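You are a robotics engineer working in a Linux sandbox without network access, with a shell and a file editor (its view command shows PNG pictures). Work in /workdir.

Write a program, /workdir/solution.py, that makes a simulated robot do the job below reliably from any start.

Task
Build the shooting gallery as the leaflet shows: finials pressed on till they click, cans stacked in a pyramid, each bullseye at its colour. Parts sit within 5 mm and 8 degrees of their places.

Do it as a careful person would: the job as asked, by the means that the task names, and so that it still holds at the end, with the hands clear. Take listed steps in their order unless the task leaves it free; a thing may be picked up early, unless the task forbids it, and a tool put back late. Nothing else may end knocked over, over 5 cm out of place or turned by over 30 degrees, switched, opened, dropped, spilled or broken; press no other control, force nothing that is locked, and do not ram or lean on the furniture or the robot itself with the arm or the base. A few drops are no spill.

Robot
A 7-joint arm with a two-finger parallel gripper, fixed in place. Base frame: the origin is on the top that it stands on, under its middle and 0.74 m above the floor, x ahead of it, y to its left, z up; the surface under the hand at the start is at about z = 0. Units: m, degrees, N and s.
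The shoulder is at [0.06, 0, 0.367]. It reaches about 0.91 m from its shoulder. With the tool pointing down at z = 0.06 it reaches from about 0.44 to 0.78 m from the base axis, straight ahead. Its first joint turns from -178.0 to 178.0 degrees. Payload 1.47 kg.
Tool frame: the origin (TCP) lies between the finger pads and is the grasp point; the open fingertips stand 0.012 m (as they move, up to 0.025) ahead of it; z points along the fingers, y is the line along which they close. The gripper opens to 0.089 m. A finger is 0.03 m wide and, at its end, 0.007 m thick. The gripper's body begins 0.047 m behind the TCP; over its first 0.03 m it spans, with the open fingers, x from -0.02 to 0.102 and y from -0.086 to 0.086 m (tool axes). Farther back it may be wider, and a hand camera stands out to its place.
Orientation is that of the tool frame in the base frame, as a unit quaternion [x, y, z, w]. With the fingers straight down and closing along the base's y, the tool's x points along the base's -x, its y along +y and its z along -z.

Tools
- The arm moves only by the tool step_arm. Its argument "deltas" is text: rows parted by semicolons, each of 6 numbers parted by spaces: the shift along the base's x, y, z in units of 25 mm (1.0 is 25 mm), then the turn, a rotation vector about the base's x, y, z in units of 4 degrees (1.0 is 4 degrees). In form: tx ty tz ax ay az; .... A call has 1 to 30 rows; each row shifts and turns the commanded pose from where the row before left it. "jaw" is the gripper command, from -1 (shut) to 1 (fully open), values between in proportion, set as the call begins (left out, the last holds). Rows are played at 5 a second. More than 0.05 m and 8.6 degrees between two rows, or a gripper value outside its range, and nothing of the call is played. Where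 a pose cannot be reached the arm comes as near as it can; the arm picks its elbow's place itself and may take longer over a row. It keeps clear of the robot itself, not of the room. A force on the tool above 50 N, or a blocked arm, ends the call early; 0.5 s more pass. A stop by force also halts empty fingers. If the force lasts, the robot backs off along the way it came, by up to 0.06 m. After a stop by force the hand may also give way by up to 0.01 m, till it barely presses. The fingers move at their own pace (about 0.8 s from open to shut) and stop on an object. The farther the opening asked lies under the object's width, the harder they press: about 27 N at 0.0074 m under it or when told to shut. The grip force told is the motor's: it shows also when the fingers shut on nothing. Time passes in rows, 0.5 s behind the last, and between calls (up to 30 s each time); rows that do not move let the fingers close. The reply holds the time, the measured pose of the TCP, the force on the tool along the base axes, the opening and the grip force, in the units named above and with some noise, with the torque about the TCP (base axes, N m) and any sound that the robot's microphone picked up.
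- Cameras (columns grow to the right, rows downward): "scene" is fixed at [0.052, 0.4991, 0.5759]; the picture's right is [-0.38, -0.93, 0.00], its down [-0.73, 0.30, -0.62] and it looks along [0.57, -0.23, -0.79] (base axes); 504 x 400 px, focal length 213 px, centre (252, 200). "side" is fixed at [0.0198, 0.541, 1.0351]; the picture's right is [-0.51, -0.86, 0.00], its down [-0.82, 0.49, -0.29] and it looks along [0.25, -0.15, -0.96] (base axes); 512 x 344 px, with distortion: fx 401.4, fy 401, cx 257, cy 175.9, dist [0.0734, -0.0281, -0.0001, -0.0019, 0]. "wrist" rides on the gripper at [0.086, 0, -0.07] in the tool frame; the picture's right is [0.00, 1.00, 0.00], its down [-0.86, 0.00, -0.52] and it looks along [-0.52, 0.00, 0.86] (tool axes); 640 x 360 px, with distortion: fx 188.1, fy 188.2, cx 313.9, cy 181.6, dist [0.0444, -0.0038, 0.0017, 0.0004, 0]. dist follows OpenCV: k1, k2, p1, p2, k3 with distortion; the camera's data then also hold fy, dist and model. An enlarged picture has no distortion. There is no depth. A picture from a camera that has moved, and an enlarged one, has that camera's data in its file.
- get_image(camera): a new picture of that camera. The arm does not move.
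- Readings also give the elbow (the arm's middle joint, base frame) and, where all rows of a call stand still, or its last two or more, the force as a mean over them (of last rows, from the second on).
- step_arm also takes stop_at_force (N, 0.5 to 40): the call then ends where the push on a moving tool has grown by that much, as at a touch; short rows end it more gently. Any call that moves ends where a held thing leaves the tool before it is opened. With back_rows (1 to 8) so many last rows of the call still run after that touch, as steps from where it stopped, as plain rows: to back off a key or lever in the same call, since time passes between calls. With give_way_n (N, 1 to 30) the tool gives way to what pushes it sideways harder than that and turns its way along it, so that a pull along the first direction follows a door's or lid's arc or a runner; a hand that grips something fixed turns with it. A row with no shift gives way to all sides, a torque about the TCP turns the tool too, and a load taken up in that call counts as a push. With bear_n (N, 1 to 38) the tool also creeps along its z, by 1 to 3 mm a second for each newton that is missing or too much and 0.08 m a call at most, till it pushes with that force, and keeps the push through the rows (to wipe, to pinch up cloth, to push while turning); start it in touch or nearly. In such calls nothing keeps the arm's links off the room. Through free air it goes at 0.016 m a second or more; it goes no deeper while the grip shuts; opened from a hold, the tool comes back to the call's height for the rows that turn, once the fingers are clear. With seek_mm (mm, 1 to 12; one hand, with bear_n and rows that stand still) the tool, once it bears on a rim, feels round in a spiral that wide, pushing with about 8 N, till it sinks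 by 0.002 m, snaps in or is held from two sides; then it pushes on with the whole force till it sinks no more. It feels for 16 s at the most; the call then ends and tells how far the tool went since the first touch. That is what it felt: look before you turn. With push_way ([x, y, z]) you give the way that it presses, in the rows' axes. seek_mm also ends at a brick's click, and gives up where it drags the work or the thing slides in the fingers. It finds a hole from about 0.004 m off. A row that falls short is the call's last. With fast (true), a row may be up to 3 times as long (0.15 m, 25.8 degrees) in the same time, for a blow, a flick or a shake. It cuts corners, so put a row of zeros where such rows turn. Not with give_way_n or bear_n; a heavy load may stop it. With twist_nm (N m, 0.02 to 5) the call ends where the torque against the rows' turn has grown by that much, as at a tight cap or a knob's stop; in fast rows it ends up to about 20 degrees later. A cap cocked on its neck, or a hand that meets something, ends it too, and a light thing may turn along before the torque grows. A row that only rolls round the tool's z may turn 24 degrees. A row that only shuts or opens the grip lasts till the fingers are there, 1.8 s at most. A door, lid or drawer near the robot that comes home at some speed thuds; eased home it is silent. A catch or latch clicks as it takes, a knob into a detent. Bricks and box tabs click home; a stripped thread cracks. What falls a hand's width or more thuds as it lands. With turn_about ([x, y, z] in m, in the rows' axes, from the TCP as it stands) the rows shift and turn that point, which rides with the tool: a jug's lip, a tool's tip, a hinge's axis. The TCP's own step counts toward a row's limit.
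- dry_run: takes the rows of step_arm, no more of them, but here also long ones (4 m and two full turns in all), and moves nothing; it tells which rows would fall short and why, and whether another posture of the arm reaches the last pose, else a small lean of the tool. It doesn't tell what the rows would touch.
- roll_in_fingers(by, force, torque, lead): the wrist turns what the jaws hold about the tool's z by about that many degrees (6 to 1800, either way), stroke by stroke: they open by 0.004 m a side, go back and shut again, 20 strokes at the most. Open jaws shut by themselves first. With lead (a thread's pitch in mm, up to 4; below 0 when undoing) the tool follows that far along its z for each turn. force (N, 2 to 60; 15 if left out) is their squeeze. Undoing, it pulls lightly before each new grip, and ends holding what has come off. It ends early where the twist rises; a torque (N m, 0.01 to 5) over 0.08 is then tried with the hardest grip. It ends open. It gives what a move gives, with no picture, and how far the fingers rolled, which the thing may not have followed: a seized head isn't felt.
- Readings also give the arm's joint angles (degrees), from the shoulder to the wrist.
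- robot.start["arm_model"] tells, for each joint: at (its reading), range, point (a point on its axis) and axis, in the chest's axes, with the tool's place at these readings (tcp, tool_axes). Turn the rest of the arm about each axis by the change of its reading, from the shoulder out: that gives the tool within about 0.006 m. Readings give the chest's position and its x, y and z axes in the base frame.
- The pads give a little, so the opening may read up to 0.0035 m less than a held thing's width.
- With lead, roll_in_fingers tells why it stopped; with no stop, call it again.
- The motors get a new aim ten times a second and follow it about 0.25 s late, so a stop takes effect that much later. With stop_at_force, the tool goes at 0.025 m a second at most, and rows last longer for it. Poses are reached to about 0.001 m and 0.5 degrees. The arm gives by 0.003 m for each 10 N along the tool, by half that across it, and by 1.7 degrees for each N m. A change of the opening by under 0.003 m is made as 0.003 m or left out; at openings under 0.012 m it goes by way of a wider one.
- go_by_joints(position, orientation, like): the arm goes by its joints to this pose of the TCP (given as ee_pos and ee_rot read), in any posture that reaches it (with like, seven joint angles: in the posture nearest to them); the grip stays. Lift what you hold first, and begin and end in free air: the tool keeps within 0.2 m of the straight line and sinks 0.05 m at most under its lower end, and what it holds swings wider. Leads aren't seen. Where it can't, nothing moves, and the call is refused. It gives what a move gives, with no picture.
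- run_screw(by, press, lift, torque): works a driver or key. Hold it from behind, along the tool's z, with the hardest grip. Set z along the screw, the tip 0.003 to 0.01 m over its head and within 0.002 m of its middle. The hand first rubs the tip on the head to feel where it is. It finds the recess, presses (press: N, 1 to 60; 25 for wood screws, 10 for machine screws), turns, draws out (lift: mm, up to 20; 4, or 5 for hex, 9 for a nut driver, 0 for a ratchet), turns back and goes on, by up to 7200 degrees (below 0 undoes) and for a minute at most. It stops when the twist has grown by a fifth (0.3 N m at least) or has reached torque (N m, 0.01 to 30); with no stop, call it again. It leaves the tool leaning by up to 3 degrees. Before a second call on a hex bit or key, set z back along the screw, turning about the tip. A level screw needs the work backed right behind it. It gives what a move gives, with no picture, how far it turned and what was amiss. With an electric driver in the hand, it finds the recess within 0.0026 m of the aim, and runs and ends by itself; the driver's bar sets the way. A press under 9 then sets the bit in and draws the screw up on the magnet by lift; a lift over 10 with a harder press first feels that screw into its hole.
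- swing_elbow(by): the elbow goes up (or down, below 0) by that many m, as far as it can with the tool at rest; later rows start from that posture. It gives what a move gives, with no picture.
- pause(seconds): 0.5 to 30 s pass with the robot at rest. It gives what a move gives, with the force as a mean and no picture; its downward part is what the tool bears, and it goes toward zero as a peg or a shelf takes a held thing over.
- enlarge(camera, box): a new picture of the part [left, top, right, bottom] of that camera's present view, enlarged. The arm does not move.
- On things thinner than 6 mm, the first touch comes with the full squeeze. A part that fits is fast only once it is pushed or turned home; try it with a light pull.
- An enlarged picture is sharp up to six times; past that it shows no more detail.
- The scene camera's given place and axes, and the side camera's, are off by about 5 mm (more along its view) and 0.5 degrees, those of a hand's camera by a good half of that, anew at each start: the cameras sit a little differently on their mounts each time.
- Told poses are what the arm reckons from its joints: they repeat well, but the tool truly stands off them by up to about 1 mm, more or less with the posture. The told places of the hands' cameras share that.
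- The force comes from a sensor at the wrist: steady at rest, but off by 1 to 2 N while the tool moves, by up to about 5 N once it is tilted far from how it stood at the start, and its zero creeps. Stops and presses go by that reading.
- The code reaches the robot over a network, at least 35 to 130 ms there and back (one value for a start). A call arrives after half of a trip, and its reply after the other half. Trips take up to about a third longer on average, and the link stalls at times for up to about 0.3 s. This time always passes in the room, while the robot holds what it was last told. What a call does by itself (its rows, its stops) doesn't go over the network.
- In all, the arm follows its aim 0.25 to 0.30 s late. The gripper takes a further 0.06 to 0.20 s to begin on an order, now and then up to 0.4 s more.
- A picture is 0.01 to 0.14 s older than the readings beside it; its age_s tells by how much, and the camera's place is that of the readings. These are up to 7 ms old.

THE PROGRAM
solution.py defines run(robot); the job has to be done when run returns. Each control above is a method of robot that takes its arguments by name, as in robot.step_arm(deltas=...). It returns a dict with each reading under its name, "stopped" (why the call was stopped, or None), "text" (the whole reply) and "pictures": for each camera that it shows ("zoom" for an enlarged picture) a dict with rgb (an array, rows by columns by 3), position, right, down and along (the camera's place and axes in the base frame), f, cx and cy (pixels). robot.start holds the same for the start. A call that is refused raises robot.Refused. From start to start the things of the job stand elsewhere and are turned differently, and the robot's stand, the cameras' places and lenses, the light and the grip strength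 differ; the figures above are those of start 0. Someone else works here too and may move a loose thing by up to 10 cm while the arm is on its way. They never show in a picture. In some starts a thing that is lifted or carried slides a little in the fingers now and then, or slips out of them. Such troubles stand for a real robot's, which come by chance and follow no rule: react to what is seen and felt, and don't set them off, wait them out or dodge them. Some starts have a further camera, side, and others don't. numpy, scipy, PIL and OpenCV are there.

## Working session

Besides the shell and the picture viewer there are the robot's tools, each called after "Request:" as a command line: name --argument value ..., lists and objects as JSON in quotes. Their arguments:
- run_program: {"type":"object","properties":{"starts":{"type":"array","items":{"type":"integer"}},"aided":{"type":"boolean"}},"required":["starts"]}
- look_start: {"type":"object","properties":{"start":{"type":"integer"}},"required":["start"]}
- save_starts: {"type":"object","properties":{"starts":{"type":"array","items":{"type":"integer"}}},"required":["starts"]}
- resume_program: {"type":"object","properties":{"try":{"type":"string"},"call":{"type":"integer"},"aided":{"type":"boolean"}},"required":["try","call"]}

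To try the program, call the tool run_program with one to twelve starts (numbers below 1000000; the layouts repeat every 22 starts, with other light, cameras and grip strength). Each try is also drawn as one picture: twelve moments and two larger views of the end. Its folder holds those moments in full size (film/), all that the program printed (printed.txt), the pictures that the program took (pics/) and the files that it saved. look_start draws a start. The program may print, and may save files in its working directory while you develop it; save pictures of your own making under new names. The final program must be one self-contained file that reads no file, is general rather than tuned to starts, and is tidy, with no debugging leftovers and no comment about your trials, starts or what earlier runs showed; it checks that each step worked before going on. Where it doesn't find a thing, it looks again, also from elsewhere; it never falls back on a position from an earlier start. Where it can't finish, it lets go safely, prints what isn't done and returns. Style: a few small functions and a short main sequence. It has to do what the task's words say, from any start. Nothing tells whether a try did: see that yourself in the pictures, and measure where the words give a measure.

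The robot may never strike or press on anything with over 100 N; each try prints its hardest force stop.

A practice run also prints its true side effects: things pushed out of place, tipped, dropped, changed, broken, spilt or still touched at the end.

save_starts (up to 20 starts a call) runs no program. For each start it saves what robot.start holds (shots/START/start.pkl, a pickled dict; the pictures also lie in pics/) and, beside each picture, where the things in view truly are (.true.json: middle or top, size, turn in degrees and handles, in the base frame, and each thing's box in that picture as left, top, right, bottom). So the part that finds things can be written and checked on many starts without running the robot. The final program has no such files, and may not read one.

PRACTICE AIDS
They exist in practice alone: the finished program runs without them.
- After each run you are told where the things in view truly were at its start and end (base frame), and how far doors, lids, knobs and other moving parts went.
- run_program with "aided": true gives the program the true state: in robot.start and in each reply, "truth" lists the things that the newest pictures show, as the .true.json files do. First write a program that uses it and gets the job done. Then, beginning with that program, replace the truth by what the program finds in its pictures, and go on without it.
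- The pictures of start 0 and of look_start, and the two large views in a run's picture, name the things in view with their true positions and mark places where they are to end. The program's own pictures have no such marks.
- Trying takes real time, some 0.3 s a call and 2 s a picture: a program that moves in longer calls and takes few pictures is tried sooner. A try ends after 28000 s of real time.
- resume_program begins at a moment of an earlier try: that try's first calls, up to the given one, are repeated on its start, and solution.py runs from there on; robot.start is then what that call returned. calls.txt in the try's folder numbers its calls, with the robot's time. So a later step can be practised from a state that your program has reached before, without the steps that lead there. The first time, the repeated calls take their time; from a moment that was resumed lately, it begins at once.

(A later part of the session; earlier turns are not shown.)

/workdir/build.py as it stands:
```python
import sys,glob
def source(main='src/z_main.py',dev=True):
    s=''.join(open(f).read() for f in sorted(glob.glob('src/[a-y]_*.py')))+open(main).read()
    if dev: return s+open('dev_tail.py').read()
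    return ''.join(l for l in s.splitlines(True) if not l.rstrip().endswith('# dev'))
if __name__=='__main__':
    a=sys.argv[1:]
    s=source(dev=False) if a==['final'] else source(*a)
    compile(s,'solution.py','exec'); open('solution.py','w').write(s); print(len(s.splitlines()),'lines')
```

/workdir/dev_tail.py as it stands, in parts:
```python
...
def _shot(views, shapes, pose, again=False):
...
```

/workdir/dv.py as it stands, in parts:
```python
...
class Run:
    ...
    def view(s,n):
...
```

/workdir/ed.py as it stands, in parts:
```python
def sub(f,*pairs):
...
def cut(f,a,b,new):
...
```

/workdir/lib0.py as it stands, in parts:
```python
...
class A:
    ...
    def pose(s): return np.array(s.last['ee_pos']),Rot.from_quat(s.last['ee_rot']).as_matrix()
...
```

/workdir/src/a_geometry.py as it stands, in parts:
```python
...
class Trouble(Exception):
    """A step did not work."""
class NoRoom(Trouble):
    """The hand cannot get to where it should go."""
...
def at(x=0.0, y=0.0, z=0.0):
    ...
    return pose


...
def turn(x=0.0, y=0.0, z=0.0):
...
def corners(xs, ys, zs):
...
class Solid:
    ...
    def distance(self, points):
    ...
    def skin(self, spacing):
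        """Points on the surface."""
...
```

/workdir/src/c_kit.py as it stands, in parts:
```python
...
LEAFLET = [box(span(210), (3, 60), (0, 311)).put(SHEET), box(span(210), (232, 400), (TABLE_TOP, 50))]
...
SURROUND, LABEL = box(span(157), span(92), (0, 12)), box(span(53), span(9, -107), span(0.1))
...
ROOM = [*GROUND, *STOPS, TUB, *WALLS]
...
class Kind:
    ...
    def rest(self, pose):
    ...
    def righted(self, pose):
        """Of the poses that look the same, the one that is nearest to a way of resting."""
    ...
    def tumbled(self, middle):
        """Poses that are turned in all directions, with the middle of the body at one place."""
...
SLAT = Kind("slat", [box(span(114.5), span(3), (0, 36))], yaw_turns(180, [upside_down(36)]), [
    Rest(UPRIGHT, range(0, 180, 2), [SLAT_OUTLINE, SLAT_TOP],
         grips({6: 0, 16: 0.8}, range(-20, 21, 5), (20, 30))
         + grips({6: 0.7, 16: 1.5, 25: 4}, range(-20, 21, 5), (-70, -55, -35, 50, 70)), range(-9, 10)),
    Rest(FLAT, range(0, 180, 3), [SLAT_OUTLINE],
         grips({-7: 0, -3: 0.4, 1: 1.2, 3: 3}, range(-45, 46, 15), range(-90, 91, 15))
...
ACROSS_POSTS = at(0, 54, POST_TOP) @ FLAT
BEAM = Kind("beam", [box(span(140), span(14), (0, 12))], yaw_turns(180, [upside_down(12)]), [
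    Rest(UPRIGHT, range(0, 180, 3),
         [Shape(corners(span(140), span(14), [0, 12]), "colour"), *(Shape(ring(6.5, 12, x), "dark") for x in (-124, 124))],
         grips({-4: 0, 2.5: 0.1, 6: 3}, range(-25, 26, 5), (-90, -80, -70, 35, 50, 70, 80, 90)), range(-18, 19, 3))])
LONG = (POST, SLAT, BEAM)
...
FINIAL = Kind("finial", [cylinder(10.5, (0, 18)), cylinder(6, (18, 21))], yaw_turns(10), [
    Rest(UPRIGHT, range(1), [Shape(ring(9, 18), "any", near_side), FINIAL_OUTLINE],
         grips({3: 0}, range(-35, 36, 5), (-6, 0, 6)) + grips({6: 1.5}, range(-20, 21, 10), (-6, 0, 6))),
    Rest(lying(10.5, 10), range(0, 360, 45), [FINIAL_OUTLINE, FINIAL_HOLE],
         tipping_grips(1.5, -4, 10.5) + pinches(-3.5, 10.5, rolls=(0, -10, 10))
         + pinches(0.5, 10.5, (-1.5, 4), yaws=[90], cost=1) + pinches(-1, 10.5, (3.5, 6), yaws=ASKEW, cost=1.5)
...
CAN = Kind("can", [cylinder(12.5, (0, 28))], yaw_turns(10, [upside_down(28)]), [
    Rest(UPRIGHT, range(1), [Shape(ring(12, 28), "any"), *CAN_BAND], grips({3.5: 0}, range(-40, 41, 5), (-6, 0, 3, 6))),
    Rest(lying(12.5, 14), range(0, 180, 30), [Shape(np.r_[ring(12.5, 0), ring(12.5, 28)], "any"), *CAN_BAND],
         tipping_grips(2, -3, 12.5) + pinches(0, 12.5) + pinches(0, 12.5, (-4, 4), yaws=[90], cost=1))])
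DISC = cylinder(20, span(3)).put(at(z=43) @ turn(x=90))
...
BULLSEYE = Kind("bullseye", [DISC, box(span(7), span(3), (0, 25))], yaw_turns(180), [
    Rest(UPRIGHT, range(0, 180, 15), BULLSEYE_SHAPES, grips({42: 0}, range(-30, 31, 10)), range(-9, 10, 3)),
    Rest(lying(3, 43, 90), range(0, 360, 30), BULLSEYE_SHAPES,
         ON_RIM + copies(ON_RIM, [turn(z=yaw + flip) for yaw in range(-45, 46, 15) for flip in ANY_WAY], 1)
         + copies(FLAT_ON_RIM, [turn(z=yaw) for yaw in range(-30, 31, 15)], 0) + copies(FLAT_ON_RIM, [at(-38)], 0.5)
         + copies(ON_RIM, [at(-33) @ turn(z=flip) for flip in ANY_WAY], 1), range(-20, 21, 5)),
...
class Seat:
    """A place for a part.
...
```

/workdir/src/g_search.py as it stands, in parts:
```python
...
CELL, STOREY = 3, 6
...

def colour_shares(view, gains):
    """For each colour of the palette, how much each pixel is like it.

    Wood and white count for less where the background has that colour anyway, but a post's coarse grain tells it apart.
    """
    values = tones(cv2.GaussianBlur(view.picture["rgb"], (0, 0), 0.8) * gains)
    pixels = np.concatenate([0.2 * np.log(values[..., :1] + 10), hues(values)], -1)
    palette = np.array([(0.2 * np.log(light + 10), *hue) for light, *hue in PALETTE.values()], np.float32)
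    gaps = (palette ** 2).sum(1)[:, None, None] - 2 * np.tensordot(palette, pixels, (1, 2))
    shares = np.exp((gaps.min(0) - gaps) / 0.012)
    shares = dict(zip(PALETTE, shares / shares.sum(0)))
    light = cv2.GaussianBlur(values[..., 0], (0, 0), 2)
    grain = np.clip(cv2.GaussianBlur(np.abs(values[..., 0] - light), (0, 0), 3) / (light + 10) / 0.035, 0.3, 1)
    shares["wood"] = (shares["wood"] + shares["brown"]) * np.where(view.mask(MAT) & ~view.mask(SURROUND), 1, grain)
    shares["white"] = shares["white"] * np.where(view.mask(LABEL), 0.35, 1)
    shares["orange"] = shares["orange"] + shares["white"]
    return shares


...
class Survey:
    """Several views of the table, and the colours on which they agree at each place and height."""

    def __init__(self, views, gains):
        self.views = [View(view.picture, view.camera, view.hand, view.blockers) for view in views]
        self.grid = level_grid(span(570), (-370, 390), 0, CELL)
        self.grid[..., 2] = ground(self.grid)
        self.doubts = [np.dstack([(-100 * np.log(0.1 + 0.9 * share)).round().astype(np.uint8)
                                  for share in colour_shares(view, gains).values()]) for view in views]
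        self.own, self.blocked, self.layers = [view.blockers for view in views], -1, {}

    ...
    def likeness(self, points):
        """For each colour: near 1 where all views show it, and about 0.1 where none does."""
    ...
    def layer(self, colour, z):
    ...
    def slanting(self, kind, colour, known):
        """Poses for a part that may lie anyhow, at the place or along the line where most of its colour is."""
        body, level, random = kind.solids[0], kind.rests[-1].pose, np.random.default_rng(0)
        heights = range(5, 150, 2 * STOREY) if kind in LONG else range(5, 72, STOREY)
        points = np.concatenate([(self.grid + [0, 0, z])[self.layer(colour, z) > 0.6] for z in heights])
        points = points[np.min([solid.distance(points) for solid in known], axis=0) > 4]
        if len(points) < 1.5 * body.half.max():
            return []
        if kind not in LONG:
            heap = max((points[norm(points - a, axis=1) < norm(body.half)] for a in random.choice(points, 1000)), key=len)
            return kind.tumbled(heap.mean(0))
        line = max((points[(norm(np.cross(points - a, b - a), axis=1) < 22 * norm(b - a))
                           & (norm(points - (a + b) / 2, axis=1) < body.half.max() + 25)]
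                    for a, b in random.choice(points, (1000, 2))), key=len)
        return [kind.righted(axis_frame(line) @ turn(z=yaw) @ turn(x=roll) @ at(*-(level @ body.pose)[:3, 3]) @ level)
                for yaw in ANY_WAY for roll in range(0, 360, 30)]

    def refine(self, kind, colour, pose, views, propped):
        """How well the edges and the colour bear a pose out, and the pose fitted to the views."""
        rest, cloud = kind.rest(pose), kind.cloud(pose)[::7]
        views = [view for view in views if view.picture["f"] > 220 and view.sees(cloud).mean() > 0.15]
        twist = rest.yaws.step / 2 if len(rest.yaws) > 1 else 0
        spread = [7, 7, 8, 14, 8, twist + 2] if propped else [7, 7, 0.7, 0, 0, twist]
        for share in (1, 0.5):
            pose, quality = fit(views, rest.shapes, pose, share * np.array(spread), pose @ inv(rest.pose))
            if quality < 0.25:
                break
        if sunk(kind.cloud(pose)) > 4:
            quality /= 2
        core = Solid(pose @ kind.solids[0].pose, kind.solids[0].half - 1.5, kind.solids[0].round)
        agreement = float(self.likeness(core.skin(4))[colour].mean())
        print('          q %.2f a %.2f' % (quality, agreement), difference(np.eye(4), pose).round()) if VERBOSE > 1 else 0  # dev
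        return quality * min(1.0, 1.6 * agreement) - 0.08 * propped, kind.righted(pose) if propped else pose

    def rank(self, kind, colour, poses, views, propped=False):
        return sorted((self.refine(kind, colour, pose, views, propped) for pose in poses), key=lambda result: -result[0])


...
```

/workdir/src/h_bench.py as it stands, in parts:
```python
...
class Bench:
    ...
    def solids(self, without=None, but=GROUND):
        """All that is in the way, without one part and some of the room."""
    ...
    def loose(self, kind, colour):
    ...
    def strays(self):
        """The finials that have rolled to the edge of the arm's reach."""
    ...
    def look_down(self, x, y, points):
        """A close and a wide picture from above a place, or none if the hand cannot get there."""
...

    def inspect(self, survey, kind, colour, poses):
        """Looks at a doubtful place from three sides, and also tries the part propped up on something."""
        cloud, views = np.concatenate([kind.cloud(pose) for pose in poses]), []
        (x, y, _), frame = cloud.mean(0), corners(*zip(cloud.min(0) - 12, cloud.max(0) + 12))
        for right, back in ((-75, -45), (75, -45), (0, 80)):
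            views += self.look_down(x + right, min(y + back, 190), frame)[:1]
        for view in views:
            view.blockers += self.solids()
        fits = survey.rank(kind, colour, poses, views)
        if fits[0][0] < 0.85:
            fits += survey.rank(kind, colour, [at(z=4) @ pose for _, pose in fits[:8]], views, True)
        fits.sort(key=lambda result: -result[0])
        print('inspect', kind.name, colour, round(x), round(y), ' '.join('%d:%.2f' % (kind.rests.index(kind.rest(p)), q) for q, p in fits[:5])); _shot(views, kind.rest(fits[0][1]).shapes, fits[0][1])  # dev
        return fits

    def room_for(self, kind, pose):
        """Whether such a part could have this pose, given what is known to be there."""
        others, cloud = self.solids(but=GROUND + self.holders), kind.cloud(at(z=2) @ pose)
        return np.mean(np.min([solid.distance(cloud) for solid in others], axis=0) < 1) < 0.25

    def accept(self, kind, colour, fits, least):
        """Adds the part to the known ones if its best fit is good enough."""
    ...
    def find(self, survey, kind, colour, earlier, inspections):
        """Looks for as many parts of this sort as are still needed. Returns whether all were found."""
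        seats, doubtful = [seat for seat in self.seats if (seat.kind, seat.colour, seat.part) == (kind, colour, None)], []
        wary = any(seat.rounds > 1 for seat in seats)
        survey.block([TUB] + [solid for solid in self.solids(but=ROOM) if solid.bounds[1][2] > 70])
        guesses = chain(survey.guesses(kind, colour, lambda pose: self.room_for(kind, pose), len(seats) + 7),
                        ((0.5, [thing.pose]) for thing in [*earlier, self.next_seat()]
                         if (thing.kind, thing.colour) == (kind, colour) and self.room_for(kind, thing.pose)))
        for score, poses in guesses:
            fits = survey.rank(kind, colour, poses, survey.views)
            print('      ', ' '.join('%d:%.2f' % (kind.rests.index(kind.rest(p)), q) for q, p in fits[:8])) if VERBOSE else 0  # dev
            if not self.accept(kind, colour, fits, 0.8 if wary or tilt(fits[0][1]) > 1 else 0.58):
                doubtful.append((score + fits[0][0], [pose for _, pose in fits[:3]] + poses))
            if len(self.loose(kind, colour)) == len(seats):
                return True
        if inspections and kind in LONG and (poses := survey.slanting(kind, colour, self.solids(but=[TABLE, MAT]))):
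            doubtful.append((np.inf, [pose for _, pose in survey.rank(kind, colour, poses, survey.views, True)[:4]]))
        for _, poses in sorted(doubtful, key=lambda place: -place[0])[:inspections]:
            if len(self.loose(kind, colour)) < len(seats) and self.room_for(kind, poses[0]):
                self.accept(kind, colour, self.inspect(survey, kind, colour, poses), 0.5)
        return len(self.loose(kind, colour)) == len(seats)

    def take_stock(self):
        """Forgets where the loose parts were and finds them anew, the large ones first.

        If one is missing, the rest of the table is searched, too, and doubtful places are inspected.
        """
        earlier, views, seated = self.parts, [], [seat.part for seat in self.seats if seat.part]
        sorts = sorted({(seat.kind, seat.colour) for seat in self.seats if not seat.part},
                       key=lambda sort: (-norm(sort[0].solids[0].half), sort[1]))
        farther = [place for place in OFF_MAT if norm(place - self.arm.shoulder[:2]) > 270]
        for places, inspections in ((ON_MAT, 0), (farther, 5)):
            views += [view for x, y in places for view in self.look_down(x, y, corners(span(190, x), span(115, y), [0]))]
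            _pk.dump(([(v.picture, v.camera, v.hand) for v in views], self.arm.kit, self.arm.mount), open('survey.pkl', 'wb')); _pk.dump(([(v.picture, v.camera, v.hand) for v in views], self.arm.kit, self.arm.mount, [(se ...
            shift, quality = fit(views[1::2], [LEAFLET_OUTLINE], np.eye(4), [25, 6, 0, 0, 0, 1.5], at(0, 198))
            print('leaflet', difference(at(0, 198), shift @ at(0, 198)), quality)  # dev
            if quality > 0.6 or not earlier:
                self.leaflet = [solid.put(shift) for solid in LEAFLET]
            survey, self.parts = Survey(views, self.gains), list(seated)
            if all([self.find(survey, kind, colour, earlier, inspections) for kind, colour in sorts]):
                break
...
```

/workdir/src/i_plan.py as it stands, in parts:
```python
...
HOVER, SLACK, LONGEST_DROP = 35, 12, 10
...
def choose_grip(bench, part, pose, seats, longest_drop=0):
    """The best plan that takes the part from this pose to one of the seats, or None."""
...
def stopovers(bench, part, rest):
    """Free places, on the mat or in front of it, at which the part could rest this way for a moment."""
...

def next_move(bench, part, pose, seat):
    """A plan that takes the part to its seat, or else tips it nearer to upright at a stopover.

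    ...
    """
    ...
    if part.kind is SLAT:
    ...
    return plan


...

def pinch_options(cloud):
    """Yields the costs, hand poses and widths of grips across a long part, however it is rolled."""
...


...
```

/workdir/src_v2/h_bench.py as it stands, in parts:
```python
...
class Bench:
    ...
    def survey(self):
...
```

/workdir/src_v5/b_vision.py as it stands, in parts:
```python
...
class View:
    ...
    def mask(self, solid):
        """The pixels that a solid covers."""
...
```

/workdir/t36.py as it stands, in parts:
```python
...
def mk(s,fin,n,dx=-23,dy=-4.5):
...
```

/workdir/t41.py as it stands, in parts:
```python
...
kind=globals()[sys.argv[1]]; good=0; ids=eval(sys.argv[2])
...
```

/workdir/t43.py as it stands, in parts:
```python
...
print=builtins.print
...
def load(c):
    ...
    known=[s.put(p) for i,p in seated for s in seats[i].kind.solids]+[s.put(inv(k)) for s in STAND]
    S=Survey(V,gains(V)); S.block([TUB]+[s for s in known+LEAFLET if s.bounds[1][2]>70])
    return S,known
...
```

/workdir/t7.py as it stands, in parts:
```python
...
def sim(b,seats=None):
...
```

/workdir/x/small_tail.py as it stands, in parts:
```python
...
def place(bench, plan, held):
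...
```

```bash
cd /workdir && python3 - <<'EOF'
from ed import *
sub('g_search.py','''def colour_shares(view, gains):
    """For each colour of the palette, how much each pixel is like it.

    Wood and white count for less where the background has that colour anyway, but a post's coarse grain tells it apart.
    """''','''def colour_shares(view, gains, seated=()):
    """For each colour of the palette, how much each pixel is like it.

    A colour counts for less where the background or a seated part has it anyway, but a post's coarse grain tells it apart.
    """''','''    shares["white"] = shares["white"] * np.where(view.mask(LABEL), 0.35, 1)
''','''    for colour, solid in [("white", LABEL), *((part.colour, part.solids[0]) for part in seated if part.kind in (SLAT, BEAM))]:
        shares[colour] = shares[colour] * np.where(view.mask(solid), 0.35, 1)
''','def __init__(self, views, gains):','def __init__(self, views, gains, seated):','colour_shares(view, gains).values()','colour_shares(view, gains, seated).values()')
sub('h_bench.py','Survey(views, self.gains), list(seated)','Survey(views, self.gains, seated), list(seated)')
EOF
sed -i 's/S=Survey(V,gains(V)); S.block/S=Survey(V,gains(V),[Part(seats[i].kind,seats[i].colour,p) for i,p in seated]); S.block/' t43.py
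grep -n "Survey(" t7.py t3[0-9].py t4*.py | cut -c1-120
cat > t45.py <<'EOF'
from t43 import *
for a in sys.argv[1:]:
    c,kn,col=a.split(':'); kind=globals()[kn]; S,known=load(c); print('==',a)
    for th in (0.3,0.4,0.5,0.6):
        points = np.concatenate([(S.grid + [0, 0, z])[S.layer(col, z) > th] for z in range(5,72,6)])
        points = points[np.min([solid.distance(points) for solid in known+LEAFLET+ROOM[2:]], axis=0) > 4] if len(points) else points
        out=[]
        for _ in range(3):
            if not len(points): break
            h=max((norm(points - a, axis=1) < 28 for a in np.random.default_rng(0).choice(points,500)),key=np.sum); out.append((int(h.sum()),points[h].mean(0).round().tolist())); points=points[~h]
        print(th,out)
EOF
python3 t45.py 027_start73/s0861:BULLSEYE:green 027_start67/s0762:BULLSEYE:blue 027_start71/s0871:BULLSEYE:yellow 027_start79/s1034:BULLSEYE:blue; python3 t43.py 027_start73/s0861:BULLSEYE:green
```

```text
t30.py:12:    t=time.time(); S=Survey(V,gains(V)); S.block([TUB]+[s for s in known+LEAFLET if s.bounds[1][2]>70])
t43.py:11:    S=Survey(V,gains(V),[Part(seats[i].kind,seats[i].colour,p) for i,p in seated]); S.block([TUB]+[s for s in 
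== 027_start73/s0861:BULLSEYE:green
0.3 [(147, [-83.0, -126.0, 8.0]), (118, [11.0, 66.0, 65.0]), (101, [-44.0, 66.0, 68.0])]
0.4 [(72, [-81.0, -127.0, 5.0]), (17, [-77.0, 219.0, 37.0]), (5, [-81.0, -145.0, 42.0])]
0.5 [(43, [-81.0, -128.0, 5.0]), (6, [-76.0, 218.0, 37.0]), (3, [-120.0, 224.0, 42.0])]
0.6 [(14, [-80.0, -130.0, 5.0]), (3, [-78.0, 218.0, 40.0]), (2, [-118.0, 224.0, 42.0])]
== 027_start67/s0762:BULLSEYE:blue
0.3 [(356, [50.0, -92.0, 20.0]), (122, [50.0, -75.0, 69.0]), (40, [-108.0, 230.0, 58.0])]
0.4 [(238, [49.0, -92.0, 19.0]), (45, [38.0, -76.0, 52.0]), (30, [-109.0, 230.0, 58.0])]
0.5 [(161, [49.0, -91.0, 17.0]), (24, [-108.0, 230.0, 58.0]), (16, [36.0, -74.0, 50.0])]
0.6 [(106, [49.0, -91.0, 17.0]), (16, [-107.0, 230.0, 57.0]), (7, [30.0, -69.0, 26.0])]
== 027_start71/s0871:BULLSEYE:yellow
0.3 [(91, [-217.0, -73.0, 47.0]), (21, [-90.0, -67.0, 26.0]), (14, [-93.0, -59.0, 86.0])]
0.4 [(35, [-216.0, -73.0, 49.0]), (9, [-90.0, -67.0, 26.0]), (1, [-216.0, -61.0, 65.0])]
0.5 [(19, [-215.0, -72.0, 51.0]), (3, [-92.0, -65.0, 23.0])]
0.6 [(10, [-213.0, -73.0, 55.0]), (1, [-93.0, -67.0, 23.0])]
== 027_start79/s1034:BULLSEYE:blue
0.3 [(672, [-171.0, -40.0, 21.0]), (100, [-103.0, 225.0, 54.0]), (81, [-172.0, -32.0, 53.0])]
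0.4 [(451, [-171.0, -40.0, 19.0]), (95, [-103.0, 225.0, 54.0]), (35, [29.0, -66.0, 28.0])]
0.5 [(366, [-171.0, -40.0, 18.0]), (83, [-104.0, 225.0, 53.0]), (21, [-172.0, -39.0, 58.0])]
0.6 [(310, [-171.0, -41.0, 15.0]), (65, [-104.0, 225.0, 52.0]), (10, [29.0, -67.0, 23.0])]
== 027_start73/s0861:BULLSEYE:green
0.14 12 [ -81. -122.   -8.] 1:0.07 1:0.06 1:0.06 1:0.06 1:0.06
```

```bash
cd /workdir && python3 - <<'EOF'
from ed import *
sub('g_search.py','''        heights = range(5, 150, 2 * STOREY) if kind in LONG else range(5, 72, STOREY)
        points = np.concatenate([(self.grid + [0, 0, z])[self.layer(colour, z) > 0.6] for z in heights])
''','''        heights, share, least = (range(5, 150, 2 * STOREY), 0.6, 300) if kind in LONG else (range(5, 72, STOREY), 0.4, 20)
        points = np.concatenate([(self.grid + [0, 0, z])[self.layer(colour, z) > share] for z in heights])
''','if len(points) < 1.5 * body.half.max():','if len(points) < least:',
'agreement = float(self.likeness(core.skin(4))[colour].mean())','agreement = float(self.likeness(core.skin(4))[colour].mean()) / (0.7 if kind is BULLSEYE else 1)')
sub('h_bench.py','if inspections and kind in LONG and (poses','if inspections and kind not in (FINIAL, CAN) and (poses',
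'''            fits += survey.rank(kind, colour, [at(z=4) @ pose for _, pose in fits[:8]], views, True)
''','''            propped = [at(z=4) @ pose for _, pose in fits[:8]]
            propped += [] if kind in LONG else kind.tumbled((propped[0] @ kind.solids[0].pose)[:3, 3])
            fits += survey.rank(kind, colour, propped, views, True)
''')
EOF
cat t39.py; cat t41.py; sed -n 1,40p t7.py
```

```text
from t7 import *
from scipy.optimize import minimize
def settle(b,kind,pose,part):
    com={BULLSEYE:[0,0,40],CAN:[0,0,14],FINIAL:[0,0,10]}[kind]; c0=apply(pose,com); skin=np.concatenate([s.skin(3 if kind is BULLSEYE else 4) for s in kind.solids])
    so=[s for s in b.solids(part,but=()) if s.distance(c0)<75]
    def P(v): return at(*c0+v[:3])@motion([0,0,0,*v[3:]*3])@at(*-c0)@pose
    def f(v,k):
        q=apply(P(v),skin); d=np.min([s.distance(q) for s in so],axis=0)
        return v[2]+0.04*(v[0]**2+v[1]**2)+k*(np.minimum(d,0)**2).sum()
    v=np.zeros(6)
    for k in (0.02,0.3): v=minimize(f,v,args=(k,),method='BFGS',options=dict(maxiter=60,eps=1e-3)).x
    return P(v)
def scene(s,kind,r):
    b=fake(s,[(259,100,0),(-259,100,0)],rest=0); k={FINIAL:6,CAN:8,BULLSEYE:14}[kind]; n=k+r.integers({FINIAL:2,CAN:6,BULLSEYE:4}[kind])
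    prebuild(b,n); seat=b.seats[n]; part=b.loose(kind,seat.colour)[0]
    return b,seat,part
def sample(i,kind):
    r=np.random.default_rng(i); s=int(r.integers(20)); b,seat,part=scene(s,kind,r)
    while True:
        u=np.clip(r.uniform(-.2,1.2),0,1); p=part.pose[:3,3]*(1-u)+seat.pose[:3,3]*u+r.normal(0,{BULLSEYE:18,CAN:30,FINIAL:40}[kind],3)
        rest=kind.rests[r.choice({BULLSEYE:[1,2],CAN:[0,1,1],FINIAL:[0,1,1,1,3]}[kind])]
        pose=at(p[0],p[1],float(ground(p))+.3)@turn(z=r.uniform(0,360))@rest.pose; so=b.solids(part,but=())
        z=next((z for z in range(0,26,2) if clearance(kind.cloud(at(z=z)@pose),so)>0),None)
        if z is None: continue
        return s,settle(b,kind,at(z=z)@pose,part)
def chain_(b,seat,part):
    out=''
    for _ in range(4):
        try: pl=make_plan(b,seat)
        except Trouble as e: return False,out
        rt=go(b,above(pl.pick,pl.part),pl.width+pl.slack); b.arm.hand=at(z=18)@pl.pick
        rt+=go(b,at(z=pl.drop+pl.seat.depth+30)@pl.seat.pose@pl.grip,pl.width,(pl.part,inv(pl.grip)))
        out+=' c%.1f'%pl.cost+('' if pl.seat is seat else '>r%d'%seat.kind.rests.index(seat.kind.rest(pl.seat.pose)))
        if 'NOROUTE' in rt: return False,out+rt
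        pl.part.pose=pl.seat.pose; b.arm.hand=above(pl.seat.pose@pl.grip,pl.part); b.arm.opening=release_opening(pl.width)
        if pl.seat is seat: return True,out
    return False,out
def get(i,kind):
    f='cache/%s%d.pkl'%(kind.name,i)
    if not os.path.exists(f): pickle.dump(sample(i,kind),open(f,'wb'))
    s,pose=pickle.load(open(f,'rb')); r=np.random.default_rng(i); r.integers(20); b,seat,part=scene(s,kind,r); part.pose=kind.righted(pose)
    b.loose=lambda k,c:[part] if k is kind else []
    return s,b,seat,part
if __name__=='__main__':
    os.makedirs('cache',exist_ok=True); kind=globals()[sys.argv[1]]; ids=eval(sys.argv[2]); good=0; T=time.time(); bad=[]
    for i in ids:
        s,b,seat,part=get(i,kind); d=difference(np.eye(4),kind.stance(part.pose)); head='%d s%d seat%d r%d %s yaw %.0f tilt %.0f'%(i,s,b.seats.index(seat),kind.rests.index(kind.rest(part.pose)),d[:3].round(),heading(kind.stance(part.pose)[:,0]),tilt(kind.stance(part.pose)))
        ok,out=chain_(b,seat,part); good+=ok; bad+=[i]*(not ok)
        if not ok or '-v' in sys.argv: print(head,ok,out,flush=True)
    print(good,'of',len(ids),bad,'%.0fs'%(time.time()-T))
from t39 import *
kind=globals()[sys.argv[1]]; good=0; ids=eval(sys.argv[2])
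for i in ids:
    s,b,seat,part=get(i,kind); t=time.time(); print(i,s,b.seats.index(seat),kind.rests.index(kind.rest(part.pose)),kind.stance(part.pose)[:3,3].round(),end=' '); ok=False
    for k in range(3):
        ok,out=chain_(b,seat,part)
        if ok: print(out,end=' '); break
        try: a,z=drag_plan(b,part)
        except Trouble as e: print(e,end=' '); break
        print('drag',(z-a)[:2,3].round(),'tilt',round(tilt(a)),go(b,at(z=35)@a,1),end=' '); end=at(*(z-a)[:3,3])@levelled(kind.stance(part.pose)); end[2,3]=ground(end[:3,3]); part.pose=end@kind.rest(part.pose).pose; b.arm.hand=at(z=35)@z
    good+=ok; print(ok,'%.0fs'%(time.time()-t),flush=True)
print(good,'of',len(ids))
from dv import *
import dv
from geo import startinfo
dv.white_balance=lambda v:None; dv.dot_colours=lambda v,g:("yellow","red","blue","green")
import builtins
LOG=[]
dv.print=lambda *a:LOG.append(a)
print=builtins.print
class FA(Arm):
    hand=None; opening=88
def fake(s,fin=None,seed=0,rest=1):
    d,R,o=startinfo(s); arm=FA(type('R',(),{'start':d})); arm.kit=at(o[0]*1000,o[1]*1000,11); arm.kit[:3,:3]=R; arm.hand=arm.within_reach(FRONT,25)
    b=Bench(arm,None); T=[t for f in glob.glob(f'shots/{s}/pics/*scene*.true.json') for t in json.load(open(f))['things']]
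    for t in T:
        n=t['name'].split(); kind={'post':POST,'slat':SLAT,'beam':BEAM,'bullseye':BULLSEYE,'can':CAN}[n[-1]]
        P=inv(arm.kit)@at(t['centre'][0]*1000,t['centre'][1]*1000,11)@turn(z=t['yaw']); b.parts.append(Part(kind,'wood' if kind is POST else 'red' if kind is BEAM else 'orange' if kind is CAN else n[0],P)); b.holders+=[o.put(P) for o in kind.holder]
    r=np.random.default_rng(s+100*seed)
    b.parts+=[Part(FINIAL,'white',at(*p[:2],float(ground(np.array([*p[:2],0.]))))@turn(z=p[2] if len(p)>2 else r.uniform(0,360))@FINIAL.rests[rest].pose) for p in fin or [(-345,240),(227,189)]]
    return b
def go(b,end,opening,load=None):
    b.arm.opening=min(opening,b.arm.opening) if not load else opening
    try: b.route(end,load); out='' if LOG[-1][1]==0 and LOG[-1][3]>0.9 else ' route(%s,%s,%s,%s)'%LOG[-1][1:5]
    except Trouble: out=' NOROUTE(%s)'%LOG[-1][4]
    b.arm.hand=end; b.arm.opening=opening; return out
def show(b,pl,seat,t,rt):
    part=pl.part; so=b.solids(part); w=pl.width; h=pl.seat.pose@pl.grip
    g=lambda h,o:round(clearance(apply(h,hand_cloud(round(o))[0]),so,hand_cloud(round(o))[1]),1)
    if QUIET and not rt and pl.cost<7: return
    print(seat.kind.name,seat.colour,'r',part.kind.rests.index(part.kind.rest(part.pose)),'c%.1f'%pl.cost,'| pick',pl.pick[:3,3].round(),'yaw',round(heading(pl.pick[:,0])),'tilt',round(tilt(pl.pick)),'st',round(b.arm.spare(pl.pick)),'gap',g(pl.pick,w+pl.slack),'| place',('seat' if pl.seat is seat else pl.seat.pose[:3,3].round()),'yaw',round(heading(h[:,0])),'tilt',round(tilt(h)),'gap',g(h,release_opening(w)),'%.1fs'%(time.time()-t),rt)
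QUIET=False
def sim(b,seats=None):
    for seat in seats or b.seats:
      for part in b.strays():
        with suppress(NoRoom):
            t=time.time(); pl=fetch_plan(b,part); rt=go(b,above(pl.pick,pl.part),pl.width+pl.slack); b.arm.hand=at(z=18)@pl.pick
            rt+=go(b,at(z=30)@pl.seat.pose@pl.grip,pl.width,(pl.part,inv(pl.grip))); print('FETCH',end=' '); show(b,pl,b.seats[6],t,rt+' ')
            pl.part.pose=pl.seat.pose; b.arm.hand=above(pl.seat.pose@pl.grip,pl.part); b.arm.opening=release_opening(pl.width)
      for _ in range(5):
        t=time.time()
        try: pl=make_plan(b,seat)
```

```bash
cd /workdir && python3 - <<'EOF'
from ed import *
cut('i_plan.py','def next_move(','def pinch_options(','''def tipping_plan(bench, part, pose):
    """A plan that sets the part down at a stopover, as much nearer to upright as it can, or None."""
    rests = part.kind.rests[:part.kind.rests.index(part.kind.rest(pose))]
    return next(filter(None, (choose_grip(bench, part, pose, stopovers(bench, part, rest), LONGEST_DROP) for rest in rests)), None)


def next_move(bench, part, pose, seat):
    """A plan that takes the part to its seat, or else tips it up at a stopover, or None.

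    A slat that lies flat is laid across the posts, where its faces can be reached.
    """
    plan = choose_grip(bench, part, pose, [seat])
    if plan or part.kind is BULLSEYE:
        return plan
    if part.kind is SLAT:
        return choose_grip(bench, part, pose, [Seat(SLAT, part.colour, ACROSS_POSTS)])
    return tipping_plan(bench, part, pose)


def detour(bench, part, seat, dearest=np.inf):
    """A plan that moves the part, as it lies, to a stopover from which it is easy to go on, or None."""
    spots, limit = stopovers(bench, part, part.kind.rest(part.pose)), 7
    while limit < dearest and (plan := choose_grip(bench, part, part.pose, spots)) and plan.cost < dearest:
        onward, limit = next_move(bench, part, plan.seat.pose, seat), limit + 0.25
        if onward and onward.cost < limit:
            return plan
        spots.remove(plan.seat)


def fetch_plan(bench, part):
    """A plan that brings a stray part in, and tips it up if that is no harder."""
    seat = next(seat for seat in bench.seats if seat.kind is part.kind and not seat.part)
    plans = list(filter(None, [tipping_plan(bench, part, part.pose), detour(bench, part, seat)]))
    if not plans:
        raise NoRoom("there is no way to grip it")
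    return min(plans, key=lambda plan: max(plan.cost, 9))


def make_plan(bench, seat):
    """A plan for the nearest part that suits the seat, or for the one that bars the way to a stray finial.

    If need be, the part is first moved to where it is handier.
    """
    near = [*bench.strays(), seat][0].pose[:3, 3]
    parts = sorted(bench.loose(seat.kind, seat.colour), key=lambda part: norm(part.pose[:3, 3] - near))
    if not parts:
        raise Trouble("none was found")
    for part in parts:
        if plan := next_move(bench, part, part.pose, seat):
            return part.kind in (FINIAL, CAN) and detour(bench, part, seat, plan.cost - 2) or plan
    for part in parts:
        if plan := detour(bench, part, seat):
            return plan
    raise NoRoom("there is no way to grip it")


''')
EOF
sed -n 40,80p t7.py; cat t38.py; cat t36.py
```

```text
        try: pl=make_plan(b,seat)
        except Trouble as e: print(seat.kind.name,seat.colour,'TROUBLE',e,[p.pose[:3,3].round() for p in b.loose(seat.kind,seat.colour)],'%.1fs'%(time.time()-t)); break
        rt=go(b,above(pl.pick,pl.part),pl.width+pl.slack); b.arm.hand=at(z=18)@pl.pick
        rt+=go(b,at(z=pl.seat.depth+30)@pl.seat.pose@pl.grip,pl.width,(pl.part,inv(pl.grip)))
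        show(b,pl,seat,t,rt); pl.part.pose=pl.seat.pose; b.arm.hand=above(pl.seat.pose@pl.grip,pl.part); b.arm.opening=release_opening(pl.width)
        if pl.seat is seat:
            seat.part=pl.part; rt=go(b,b.arm.within_reach(FRONT,25),88); rt and print('  front',rt); break
def prebuild(b,n):
    for seat in b.seats[:n]:
        seat.part=b.loose(seat.kind,seat.colour)[0]; seat.part.pose=seat.pose
if __name__=='__main__':
  QUIET='-q' in sys.argv
  for s in map(int,[a for a in sys.argv[1:] if a!='-q']):
    b=fake(s); print('start',s,b.arm.shoulder); sim(b)
from t36 import *
import dv
def pin(x, z, depths=(3.5, 7), rolls=(0,), yaws=(0,), cost=0.0,leans=range(-60, 61, 10)):
    return [(at(x, 0, z) @ turn(x=roll) @ turn(z=yaw) @ turn(y=lean) @ at(-spot, 0, -depth) @ turn(z=flip),
             cost + abs(lean) / 40 + abs(roll) / 10 + abs(spot) / 15 + 2 - depth / 5)
            for roll, yaw, lean, spot, depth, flip
            in product(rolls, yaws, leans, (-11, -6, 0, 6, 11), depths, ANY_WAY)]
base=list(FINIAL.rests[1].grips)
def margin(tag):
    out=[]
    for yaw in (-82,-81,-80,-79,-78):
        ok=-9
        for d in range(-2,16,2):
            b,part=mk(11,(-294-0.83*d,239+0.56*d,yaw),1); t=time.time()
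            try: pl=fetch_plan(b,part); ok=d; c=pl.cost
            except Trouble: break
        out.append(ok)
    print(tag,out,'%.1fs'%(time.time()-t),flush=True)
margin('base')
from t35 import *
def mk(s,fin,n,dx=-23,dy=-4.5):
    b=fake(s,[fin,(259,100,0)]); b.parts[-1].pose=at(259,100,0); b.leaflet=[x.put(at(dx,dy)) for x in LEAFLET]
    posts=sorted(b.loose(POST,'wood'),key=lambda p:p.pose[0,3])
    for seat,p in list(zip(b.seats,posts))[:n]: seat.part=p; p.pose=seat.pose
    return b,b.parts[-2]
if __name__=='__main__':
  for fin in [(-293,241,-80),(-294,239,-79)]:
    b,part=mk(11,fin,1); b.arm.kit=at(288.4,396.1,12.1)@turn(z=-89.69); cands(b,part)
    try: pl=fetch_plan(b,part); print(pl.cost,pl.seat.pose[:3,3])
    except Trouble as e: print(e)
```

```bash
cd /workdir && cat > t46.py <<'EOF'
from t36 import *
import t7
t7.QUIET=True
for s,fin,dx in [(11,(-293,241,-80),-23),(11,(-294,239,-79),-23),(11,(-296,241,-81),-23)]:
    b,part=mk(s,fin,0,dx); print('case',s,fin); sim(b,b.seats[:8])
EOF
(time python3 t46.py) > v/t46.txt 2>&1 &
grep -h "find finial" runs/02[0-2]_start{4,26,48}/log.txt 2>/dev/null | head -4; timeout 550 python3 t7.py -q 1 2 4 5 8 9 2>&1 | cut -c1-200; wait; cat v/t46.txt | cut -c1-200
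```

```text
[52] find finial white 1.00 rest 1 [-348.  239.  -11.    0.    0.  -75.] 1:1.00 1:0.71 2:0.68 rivals 3
[52] find finial white 0.84 rest 0 [255. 169.  -1.   0.  -0.   0.] 1:0.65 1:0.64 1:0.60 rivals 4
[54] find finial white 1.00 rest 1 [-349.  238.  -11.   -0.   -0.  -76.] 1:1.00 2:0.71 2:0.71 rivals 2
[54] find finial white 0.88 rest 0 [255. 169.   1.  -0.   0.   0.] 2:0.59 1:0.58 1:0.57 rivals 2
start 1 [ 335. -237.  356.]
FETCH finial white r 1 c6.9 | pick [-356.  243.    2.] yaw 164 tilt 40 st 2 gap 4.7 | place [-140. -165.   -0.] yaw -110 tilt 40 gap 26.8 5.3s  
beam red r 0 c4.5 | pick [335.  61.   5.] yaw 90 tilt 9 st 84 gap 7.3 | place seat yaw 180 tilt 0 gap 13.8 1.6s  route(0/55,0,0.99,19.0)
finial white r 1 c9.2 | pick [-140. -170.    4.] yaw 90 tilt 60 st 174 gap 30 | place seat yaw -140 tilt 30 gap 2.5 7.2s 
start 2 [ 235. -287.  356.]
finial white r 1 c9.0 | pick [224. 200.   2.] yaw 103 tilt 40 st 165 gap 5.5 | place [-140. -185.   -0.] yaw 86 tilt 40 gap 30 35.5s 
start 4 [ 335. -237.  356.]
FETCH finial white r 1 c3.5 | pick [-349.  241.   -1.] yaw 160 tilt 35 st 2 gap 10.8 | place [-300. -165.   -0.] yaw 90 tilt 35 gap 30 1.7s  
beam red r 0 c4.5 | pick [335.  61.   5.] yaw 90 tilt 9 st 84 gap 7.3 | place seat yaw 180 tilt 0 gap 13.8 1.1s  route(0/55,0,0.99,19.0)
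finial white r 1 c9.2 | pick [-300. -170.    4.] yaw 90 tilt 60 st 31 gap 30 | place seat yaw -140 tilt 30 gap 2.5 6.5s 
start 5 [-263.04 -244.7   356.  ]
slat teal r 0 c1.0 | pick [-336.   46.    7.] yaw 90 tilt 5 st 63 gap 6.7 | place seat yaw 0 tilt 5 gap 6.6 0.4s  route(0/55,15,0.99,3.0)
finial white r 1 c7.2 | pick [-347.  246.    1.] yaw 110 tilt 45 st 161 gap 22.4 | place [ 120. -175.  -11.] yaw 10 tilt 45 gap 18.6 4.7s 
start 8 [ 352.14 -244.7   356.  ]
FETCH finial white r 1 c7.7 | pick [-347.  246.    6.] yaw 106 tilt 51 st 2 gap 16.8 | place [-200. -185.   -0.] yaw 90 tilt 50 gap 30 2.1s  
start 9 [-263.04 -244.7   356.  ]
slat teal r 0 c1.0 | pick [-336.   46.    7.] yaw 90 tilt 5 st 63 gap 6.7 | place seat yaw 0 tilt 5 gap 6.6 0.3s  route(0/55,15,0.99,3.0)
finial white r 1 c7.2 | pick [-349.  244.    1.] yaw 133 tilt 45 st 183 gap 30 | place [ 120. -175.  -11.] yaw 10 tilt 45 gap 18.6 5.3s 
case 11 (-293, 241, -80)
FETCH finial white r 1 c12.9 | pick [-295.  246.    4.] yaw 110 tilt 55 st 3 gap 3.4 | place [-290.  130.   10.] yaw -170 tilt 55 gap 16.9 2.4s  
case 11 (-294, 239, -79)
FETCH finial white r 1 c10.3 | pick [-296.  244.    3.] yaw 111 tilt 50 st 1 gap 3.5 | place [ -80. -185.   -0.] yaw -80 tilt 50 gap 12.5 2.2s  
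case 11 (-296, 241, -81)
FETCH finial white r 1 c12.6 | pick [-298.  246.    4.] yaw 111 tilt 55 st 2 gap 3.5 | place [-290.  130.   10.] yaw -168 tilt 55 gap 16.6 2.1s  

real	0m38.563s
user	0m37.926s
sys	0m0.085s
```

```bash
cd /workdir && python3 t44.py 027_start73/s0861:BULLSEYE:green 027_start67/s0762:BULLSEYE:blue 027_start71/s0871:BULLSEYE:yellow 2>&1 | cut -c1-120
```

```text
== 027_start73/s0861:BULLSEYE:green
23 [ -81. -127.    5.]
t 10.8
   q 0.49 1 [ -84. -125.    0.   -1.    2.  -87.] [ -84. -125.    3.]
   q 0.44 1 [ -84. -125.    1.    4.    4.  -59.] [ -84. -125.    4.]
   q 0.43 1 [ -84. -125.    1.    3.    5. -115.] [ -84. -125.    4.]
   q 0.37 1 [ -84. -125.    1.    3.   -4.  107.] [ -84. -125.    4.]
   q 0.36 1 [ -84. -125.    2.   10.    5.    7.] [ -84. -125.    5.]
   again 0.49 1 [ -84. -125.    0.   -1.    2.  -87.] [ -84. -125.    3.]
   again 0.44 1 [ -84. -125.    1.    5.    4.  -59.] [ -84. -125.    4.]
== 027_start67/s0762:BULLSEYE:blue
24 [ 49. -92.  18.]
t 9.4
   q 0.66 1 [ 49. -95.  11.  31.   7. -36.] [ 49. -96.  13.]
   q 0.53 1 [ 49. -98.  14.  11. -11.   3.] [ 49. -99.  17.]
   q 0.52 1 [ 48. -95.  11.  33.  -3.  41.] [ 49. -97.  14.]
   q 0.51 1 [ 49. -96.  12.  20. -22. 111.] [ 49. -97.  14.]
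   q 0.46 1 [ 48. -98.  15.  10.  11.  -5.] [ 48. -98.  18.]
   again 0.74 1 [ 49. -95.  11.  32.  -6.   9.] [ 49. -96.  13.]
   again 0.66 1 [ 49. -95.  12.  30. -10.  46.] [ 49. -97.  14.]
== 027_start71/s0871:BULLSEYE:yellow
60 [-216.  -73.   49.]
t 12.3
   q 0.52 0 [-238.  -64.    5.   34.    6.  103.] [-219.  -74.   43.]
   q 0.46 1 [-216.  -73.   40.   86.    0. -121.] [-219.  -74.   41.]
   q 0.44 0 [-241.  -61.    7.   -6.   39.  -74.] [-219.  -74.   42.]
   q 0.43 1 [-217.  -72.   42.   91.   27. -148.] [-219.  -73.   43.]
   q 0.42 1 [-216.  -73.   40.   81.  -14. -106.] [-219.  -74.   41.]
   again 0.52 0 [-238.  -64.    5.   34.    6.  103.] [-219.  -74.   43.]
   again 0.46 1 [-216.  -73.   40.   86.    0. -121.] [-219.  -74.   41.]
```

```bash
cd /workdir && python3 build.py && python3 -c "import solution" && cat dev_tail.py | head -60
```

```text
1913 lines


# ---------------------------------------------------------------- dev wrapper
import pickle as _pk, builtins as _b, traceback as _tb, time as _time
np.set_printoptions(precision=2, suppress=True, linewidth=170)
_run = run
_log = []
_file = None
def print(*a, **k):
    if _file:
        _b.print(f'[{len(_log)}]', *a, file=_file, flush=True)
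        if str(a[0]).startswith(('Trouble', 'Not done', 'The shoot')): _b.print(f'[{len(_log)}]', *a)
    else: _b.print(f'[{len(_log)}]', *a)
_shots = {}
def _shot(views, shapes, pose, again=False):
    for i, v in enumerate(views):
        name = 'o%04d.jpg' % (len(_log) - len(views) + 1 + i)
        im = _shots[name] if again else v.picture['rgb'].copy()
        for m in gather([v], shapes, pose, 0.8):
            s, ok = nearest_edges(m)
            for u, a, o in zip(m.pixels, s, ok): cv2.circle(im, tuple(np.rint(u).astype(int).tolist()), 1, (0, 255, 0) if o and abs(a) < 2.5 * np.hypot(.12 * m.scale, .5) else (255, 0, 255), -1)
        _shots[name] = im; cv2.imwrite(name, im[..., ::-1])
def _strip(r):
    r = dict(r)
    if r.get('pictures'): r['pictures'] = {c: {k: v for k, v in p.items() if k != 'rgb'} for c, p in r['pictures'].items()}
    return r
class _Rec:
    def __init__(s, robot): s.r, s.start, s.Refused = robot, robot.start, robot.Refused
    def __getattr__(s, name):
        def call(**k):
            try: r = getattr(s.r, name)(**k)
            except s.Refused as e:
                _log.append((name, k, {'refused': str(e)})); print('REFUSED', name, e); raise
            _log.append((name, k, _strip(r)))
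            odd = {a: b for a, b in r.items() if a not in ('text', 'pictures', 'truth', 'elbow', 'chest position', 'chest axes', 'ee_rot', 'ee_pos', 't', 'wrist_force', 'mean force', 'torque', 'opening', 'finger_force', 'joint angles', 'every row is in reach', "joints allow a turn about the tool's z of") and b is not None}
            odd = {a: str(b)[:70] for a, b in odd.items() if not (a.startswith('stopped in') or 'it has an f' in a or a in ('taken', 'stops so far') or 'as much as was asked' in str(b))}
            if odd: print('  !', name, odd)
            return r
        return call
def run(robot):
    global _file
    _file = open('log.txt', 'w'); t = _time.time()
    try: _run(_Rec(robot))
    except Exception: print(_tb.format_exc()); _b.print(_tb.format_exc()[-600:])
    finally:
        _pk.dump((robot.start, _log), open('calls.pkl', 'wb'))
        _b.print('calls', len(_log), 'pictures', sum(bool(r.get('pictures')) for _, _, r in _log), 'real s', round(_time.time() - t))
```

```bash
cd /workdir && python3 - <<'EOF'
from ed import *
cut('h_bench.py','    def inspect(','    def room_for(','''    def inspect(self, survey, kind, colour, poses):
        """Looks at a doubtful place from three sides, and also tries the part propped up on something."""
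        cloud, views = np.concatenate([kind.cloud(pose) for pose in poses]), []
        (x, y, _), frame = cloud.mean(0), corners(*zip(cloud.min(0) - 12, cloud.max(0) + 12))
        for right, back in ((-75, -45), (75, -45), (0, 80)):
            views += self.look_down(x + right, min(y + back, 190), frame)[:1]
        for view in views:
            view.blockers += self.solids()
        fits = survey.rank(kind, colour, poses, views)
        for step in (kind.propped, kind.spun):
            if fits[0][0] < 0.85:
                fits += survey.rank(kind, colour, step([pose for _, pose in fits]), views, True)
                fits.sort(key=lambda result: -result[0])
        print('inspect', kind.name, colour, round(x), round(y), ' '.join('%d:%.2f' % (kind.rests.index(kind.rest(p)), q) for q, p in fits[:5])); _shot(views, kind.rest(fits[0][1]).shapes, fits[0][1])  # dev
        return fits

''')
EOF
python3 - <<'EOF'
import sys; sys.path.insert(0,'/workdir')
import os; os.chdir('/workdir')
from ed import *
sub('h_bench.py','''        for step in (kind.propped, kind.spun):
            if fits[0][0] < 0.85:
                fits += survey.rank(kind, colour, step([pose for _, pose in fits]), views, True)
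                fits.sort(key=lambda result: -result[0])
''','''        if fits[0][0] < 0.85:
            propped = [at(z=4) @ pose for _, pose in fits[:8]]
            propped += [] if kind in LONG else kind.tumbled((propped[0] @ kind.solids[0].pose)[:3, 3])
            fits = survey.rank(kind, colour, propped, views, True, fits)
        if fits[0][0] < 0.85 and kind is BULLSEYE:
            spun = [kind.righted(fits[0][1] @ DISC.pose @ turn(z=angle) @ inv(DISC.pose)) for angle in range(0, 360, 15)]
            fits = survey.rank(kind, colour, spun, views, True, fits)
''','''        for _, poses in sorted(doubtful, key=lambda place: -place[0])[:inspections]:
            if len(self.loose(kind, colour)) < len(seats) and self.room_for(kind, poses[0]):
                self.accept(kind, colour, self.inspect(survey, kind, colour, poses), 0.5)
''','''        best = [(0, None)]
        for _, poses in sorted(doubtful, key=lambda place: -place[0])[:inspections]:
            if len(self.loose(kind, colour)) < len(seats) and self.room_for(kind, poses[0]):
                fits = self.inspect(survey, kind, colour, poses)
                if not self.accept(kind, colour, fits, 0.5) and fits[0][0] > best[0][0]:
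                    best = fits
        if wary and len(self.loose(kind, colour)) < len(seats):
            self.accept(kind, colour, best, 0.38)
''')
sub('g_search.py','''    def rank(self, kind, colour, poses, views, propped=False):
        return sorted((self.refine(kind, colour, pose, views, propped) for pose in poses), key=lambda result: -result[0])
''','''    def rank(self, kind, colour, poses, views, propped=False, earlier=()):
        """The merits and the fitted poses, together with any earlier ones, best first."""
        fits = [self.refine(kind, colour, pose, views, propped) for pose in poses]
        return sorted([*earlier, *fits], key=lambda result: -result[0])
''')
EOF
python3 build.py && python3 -c "import solution"
```

```text
1922 lines
```

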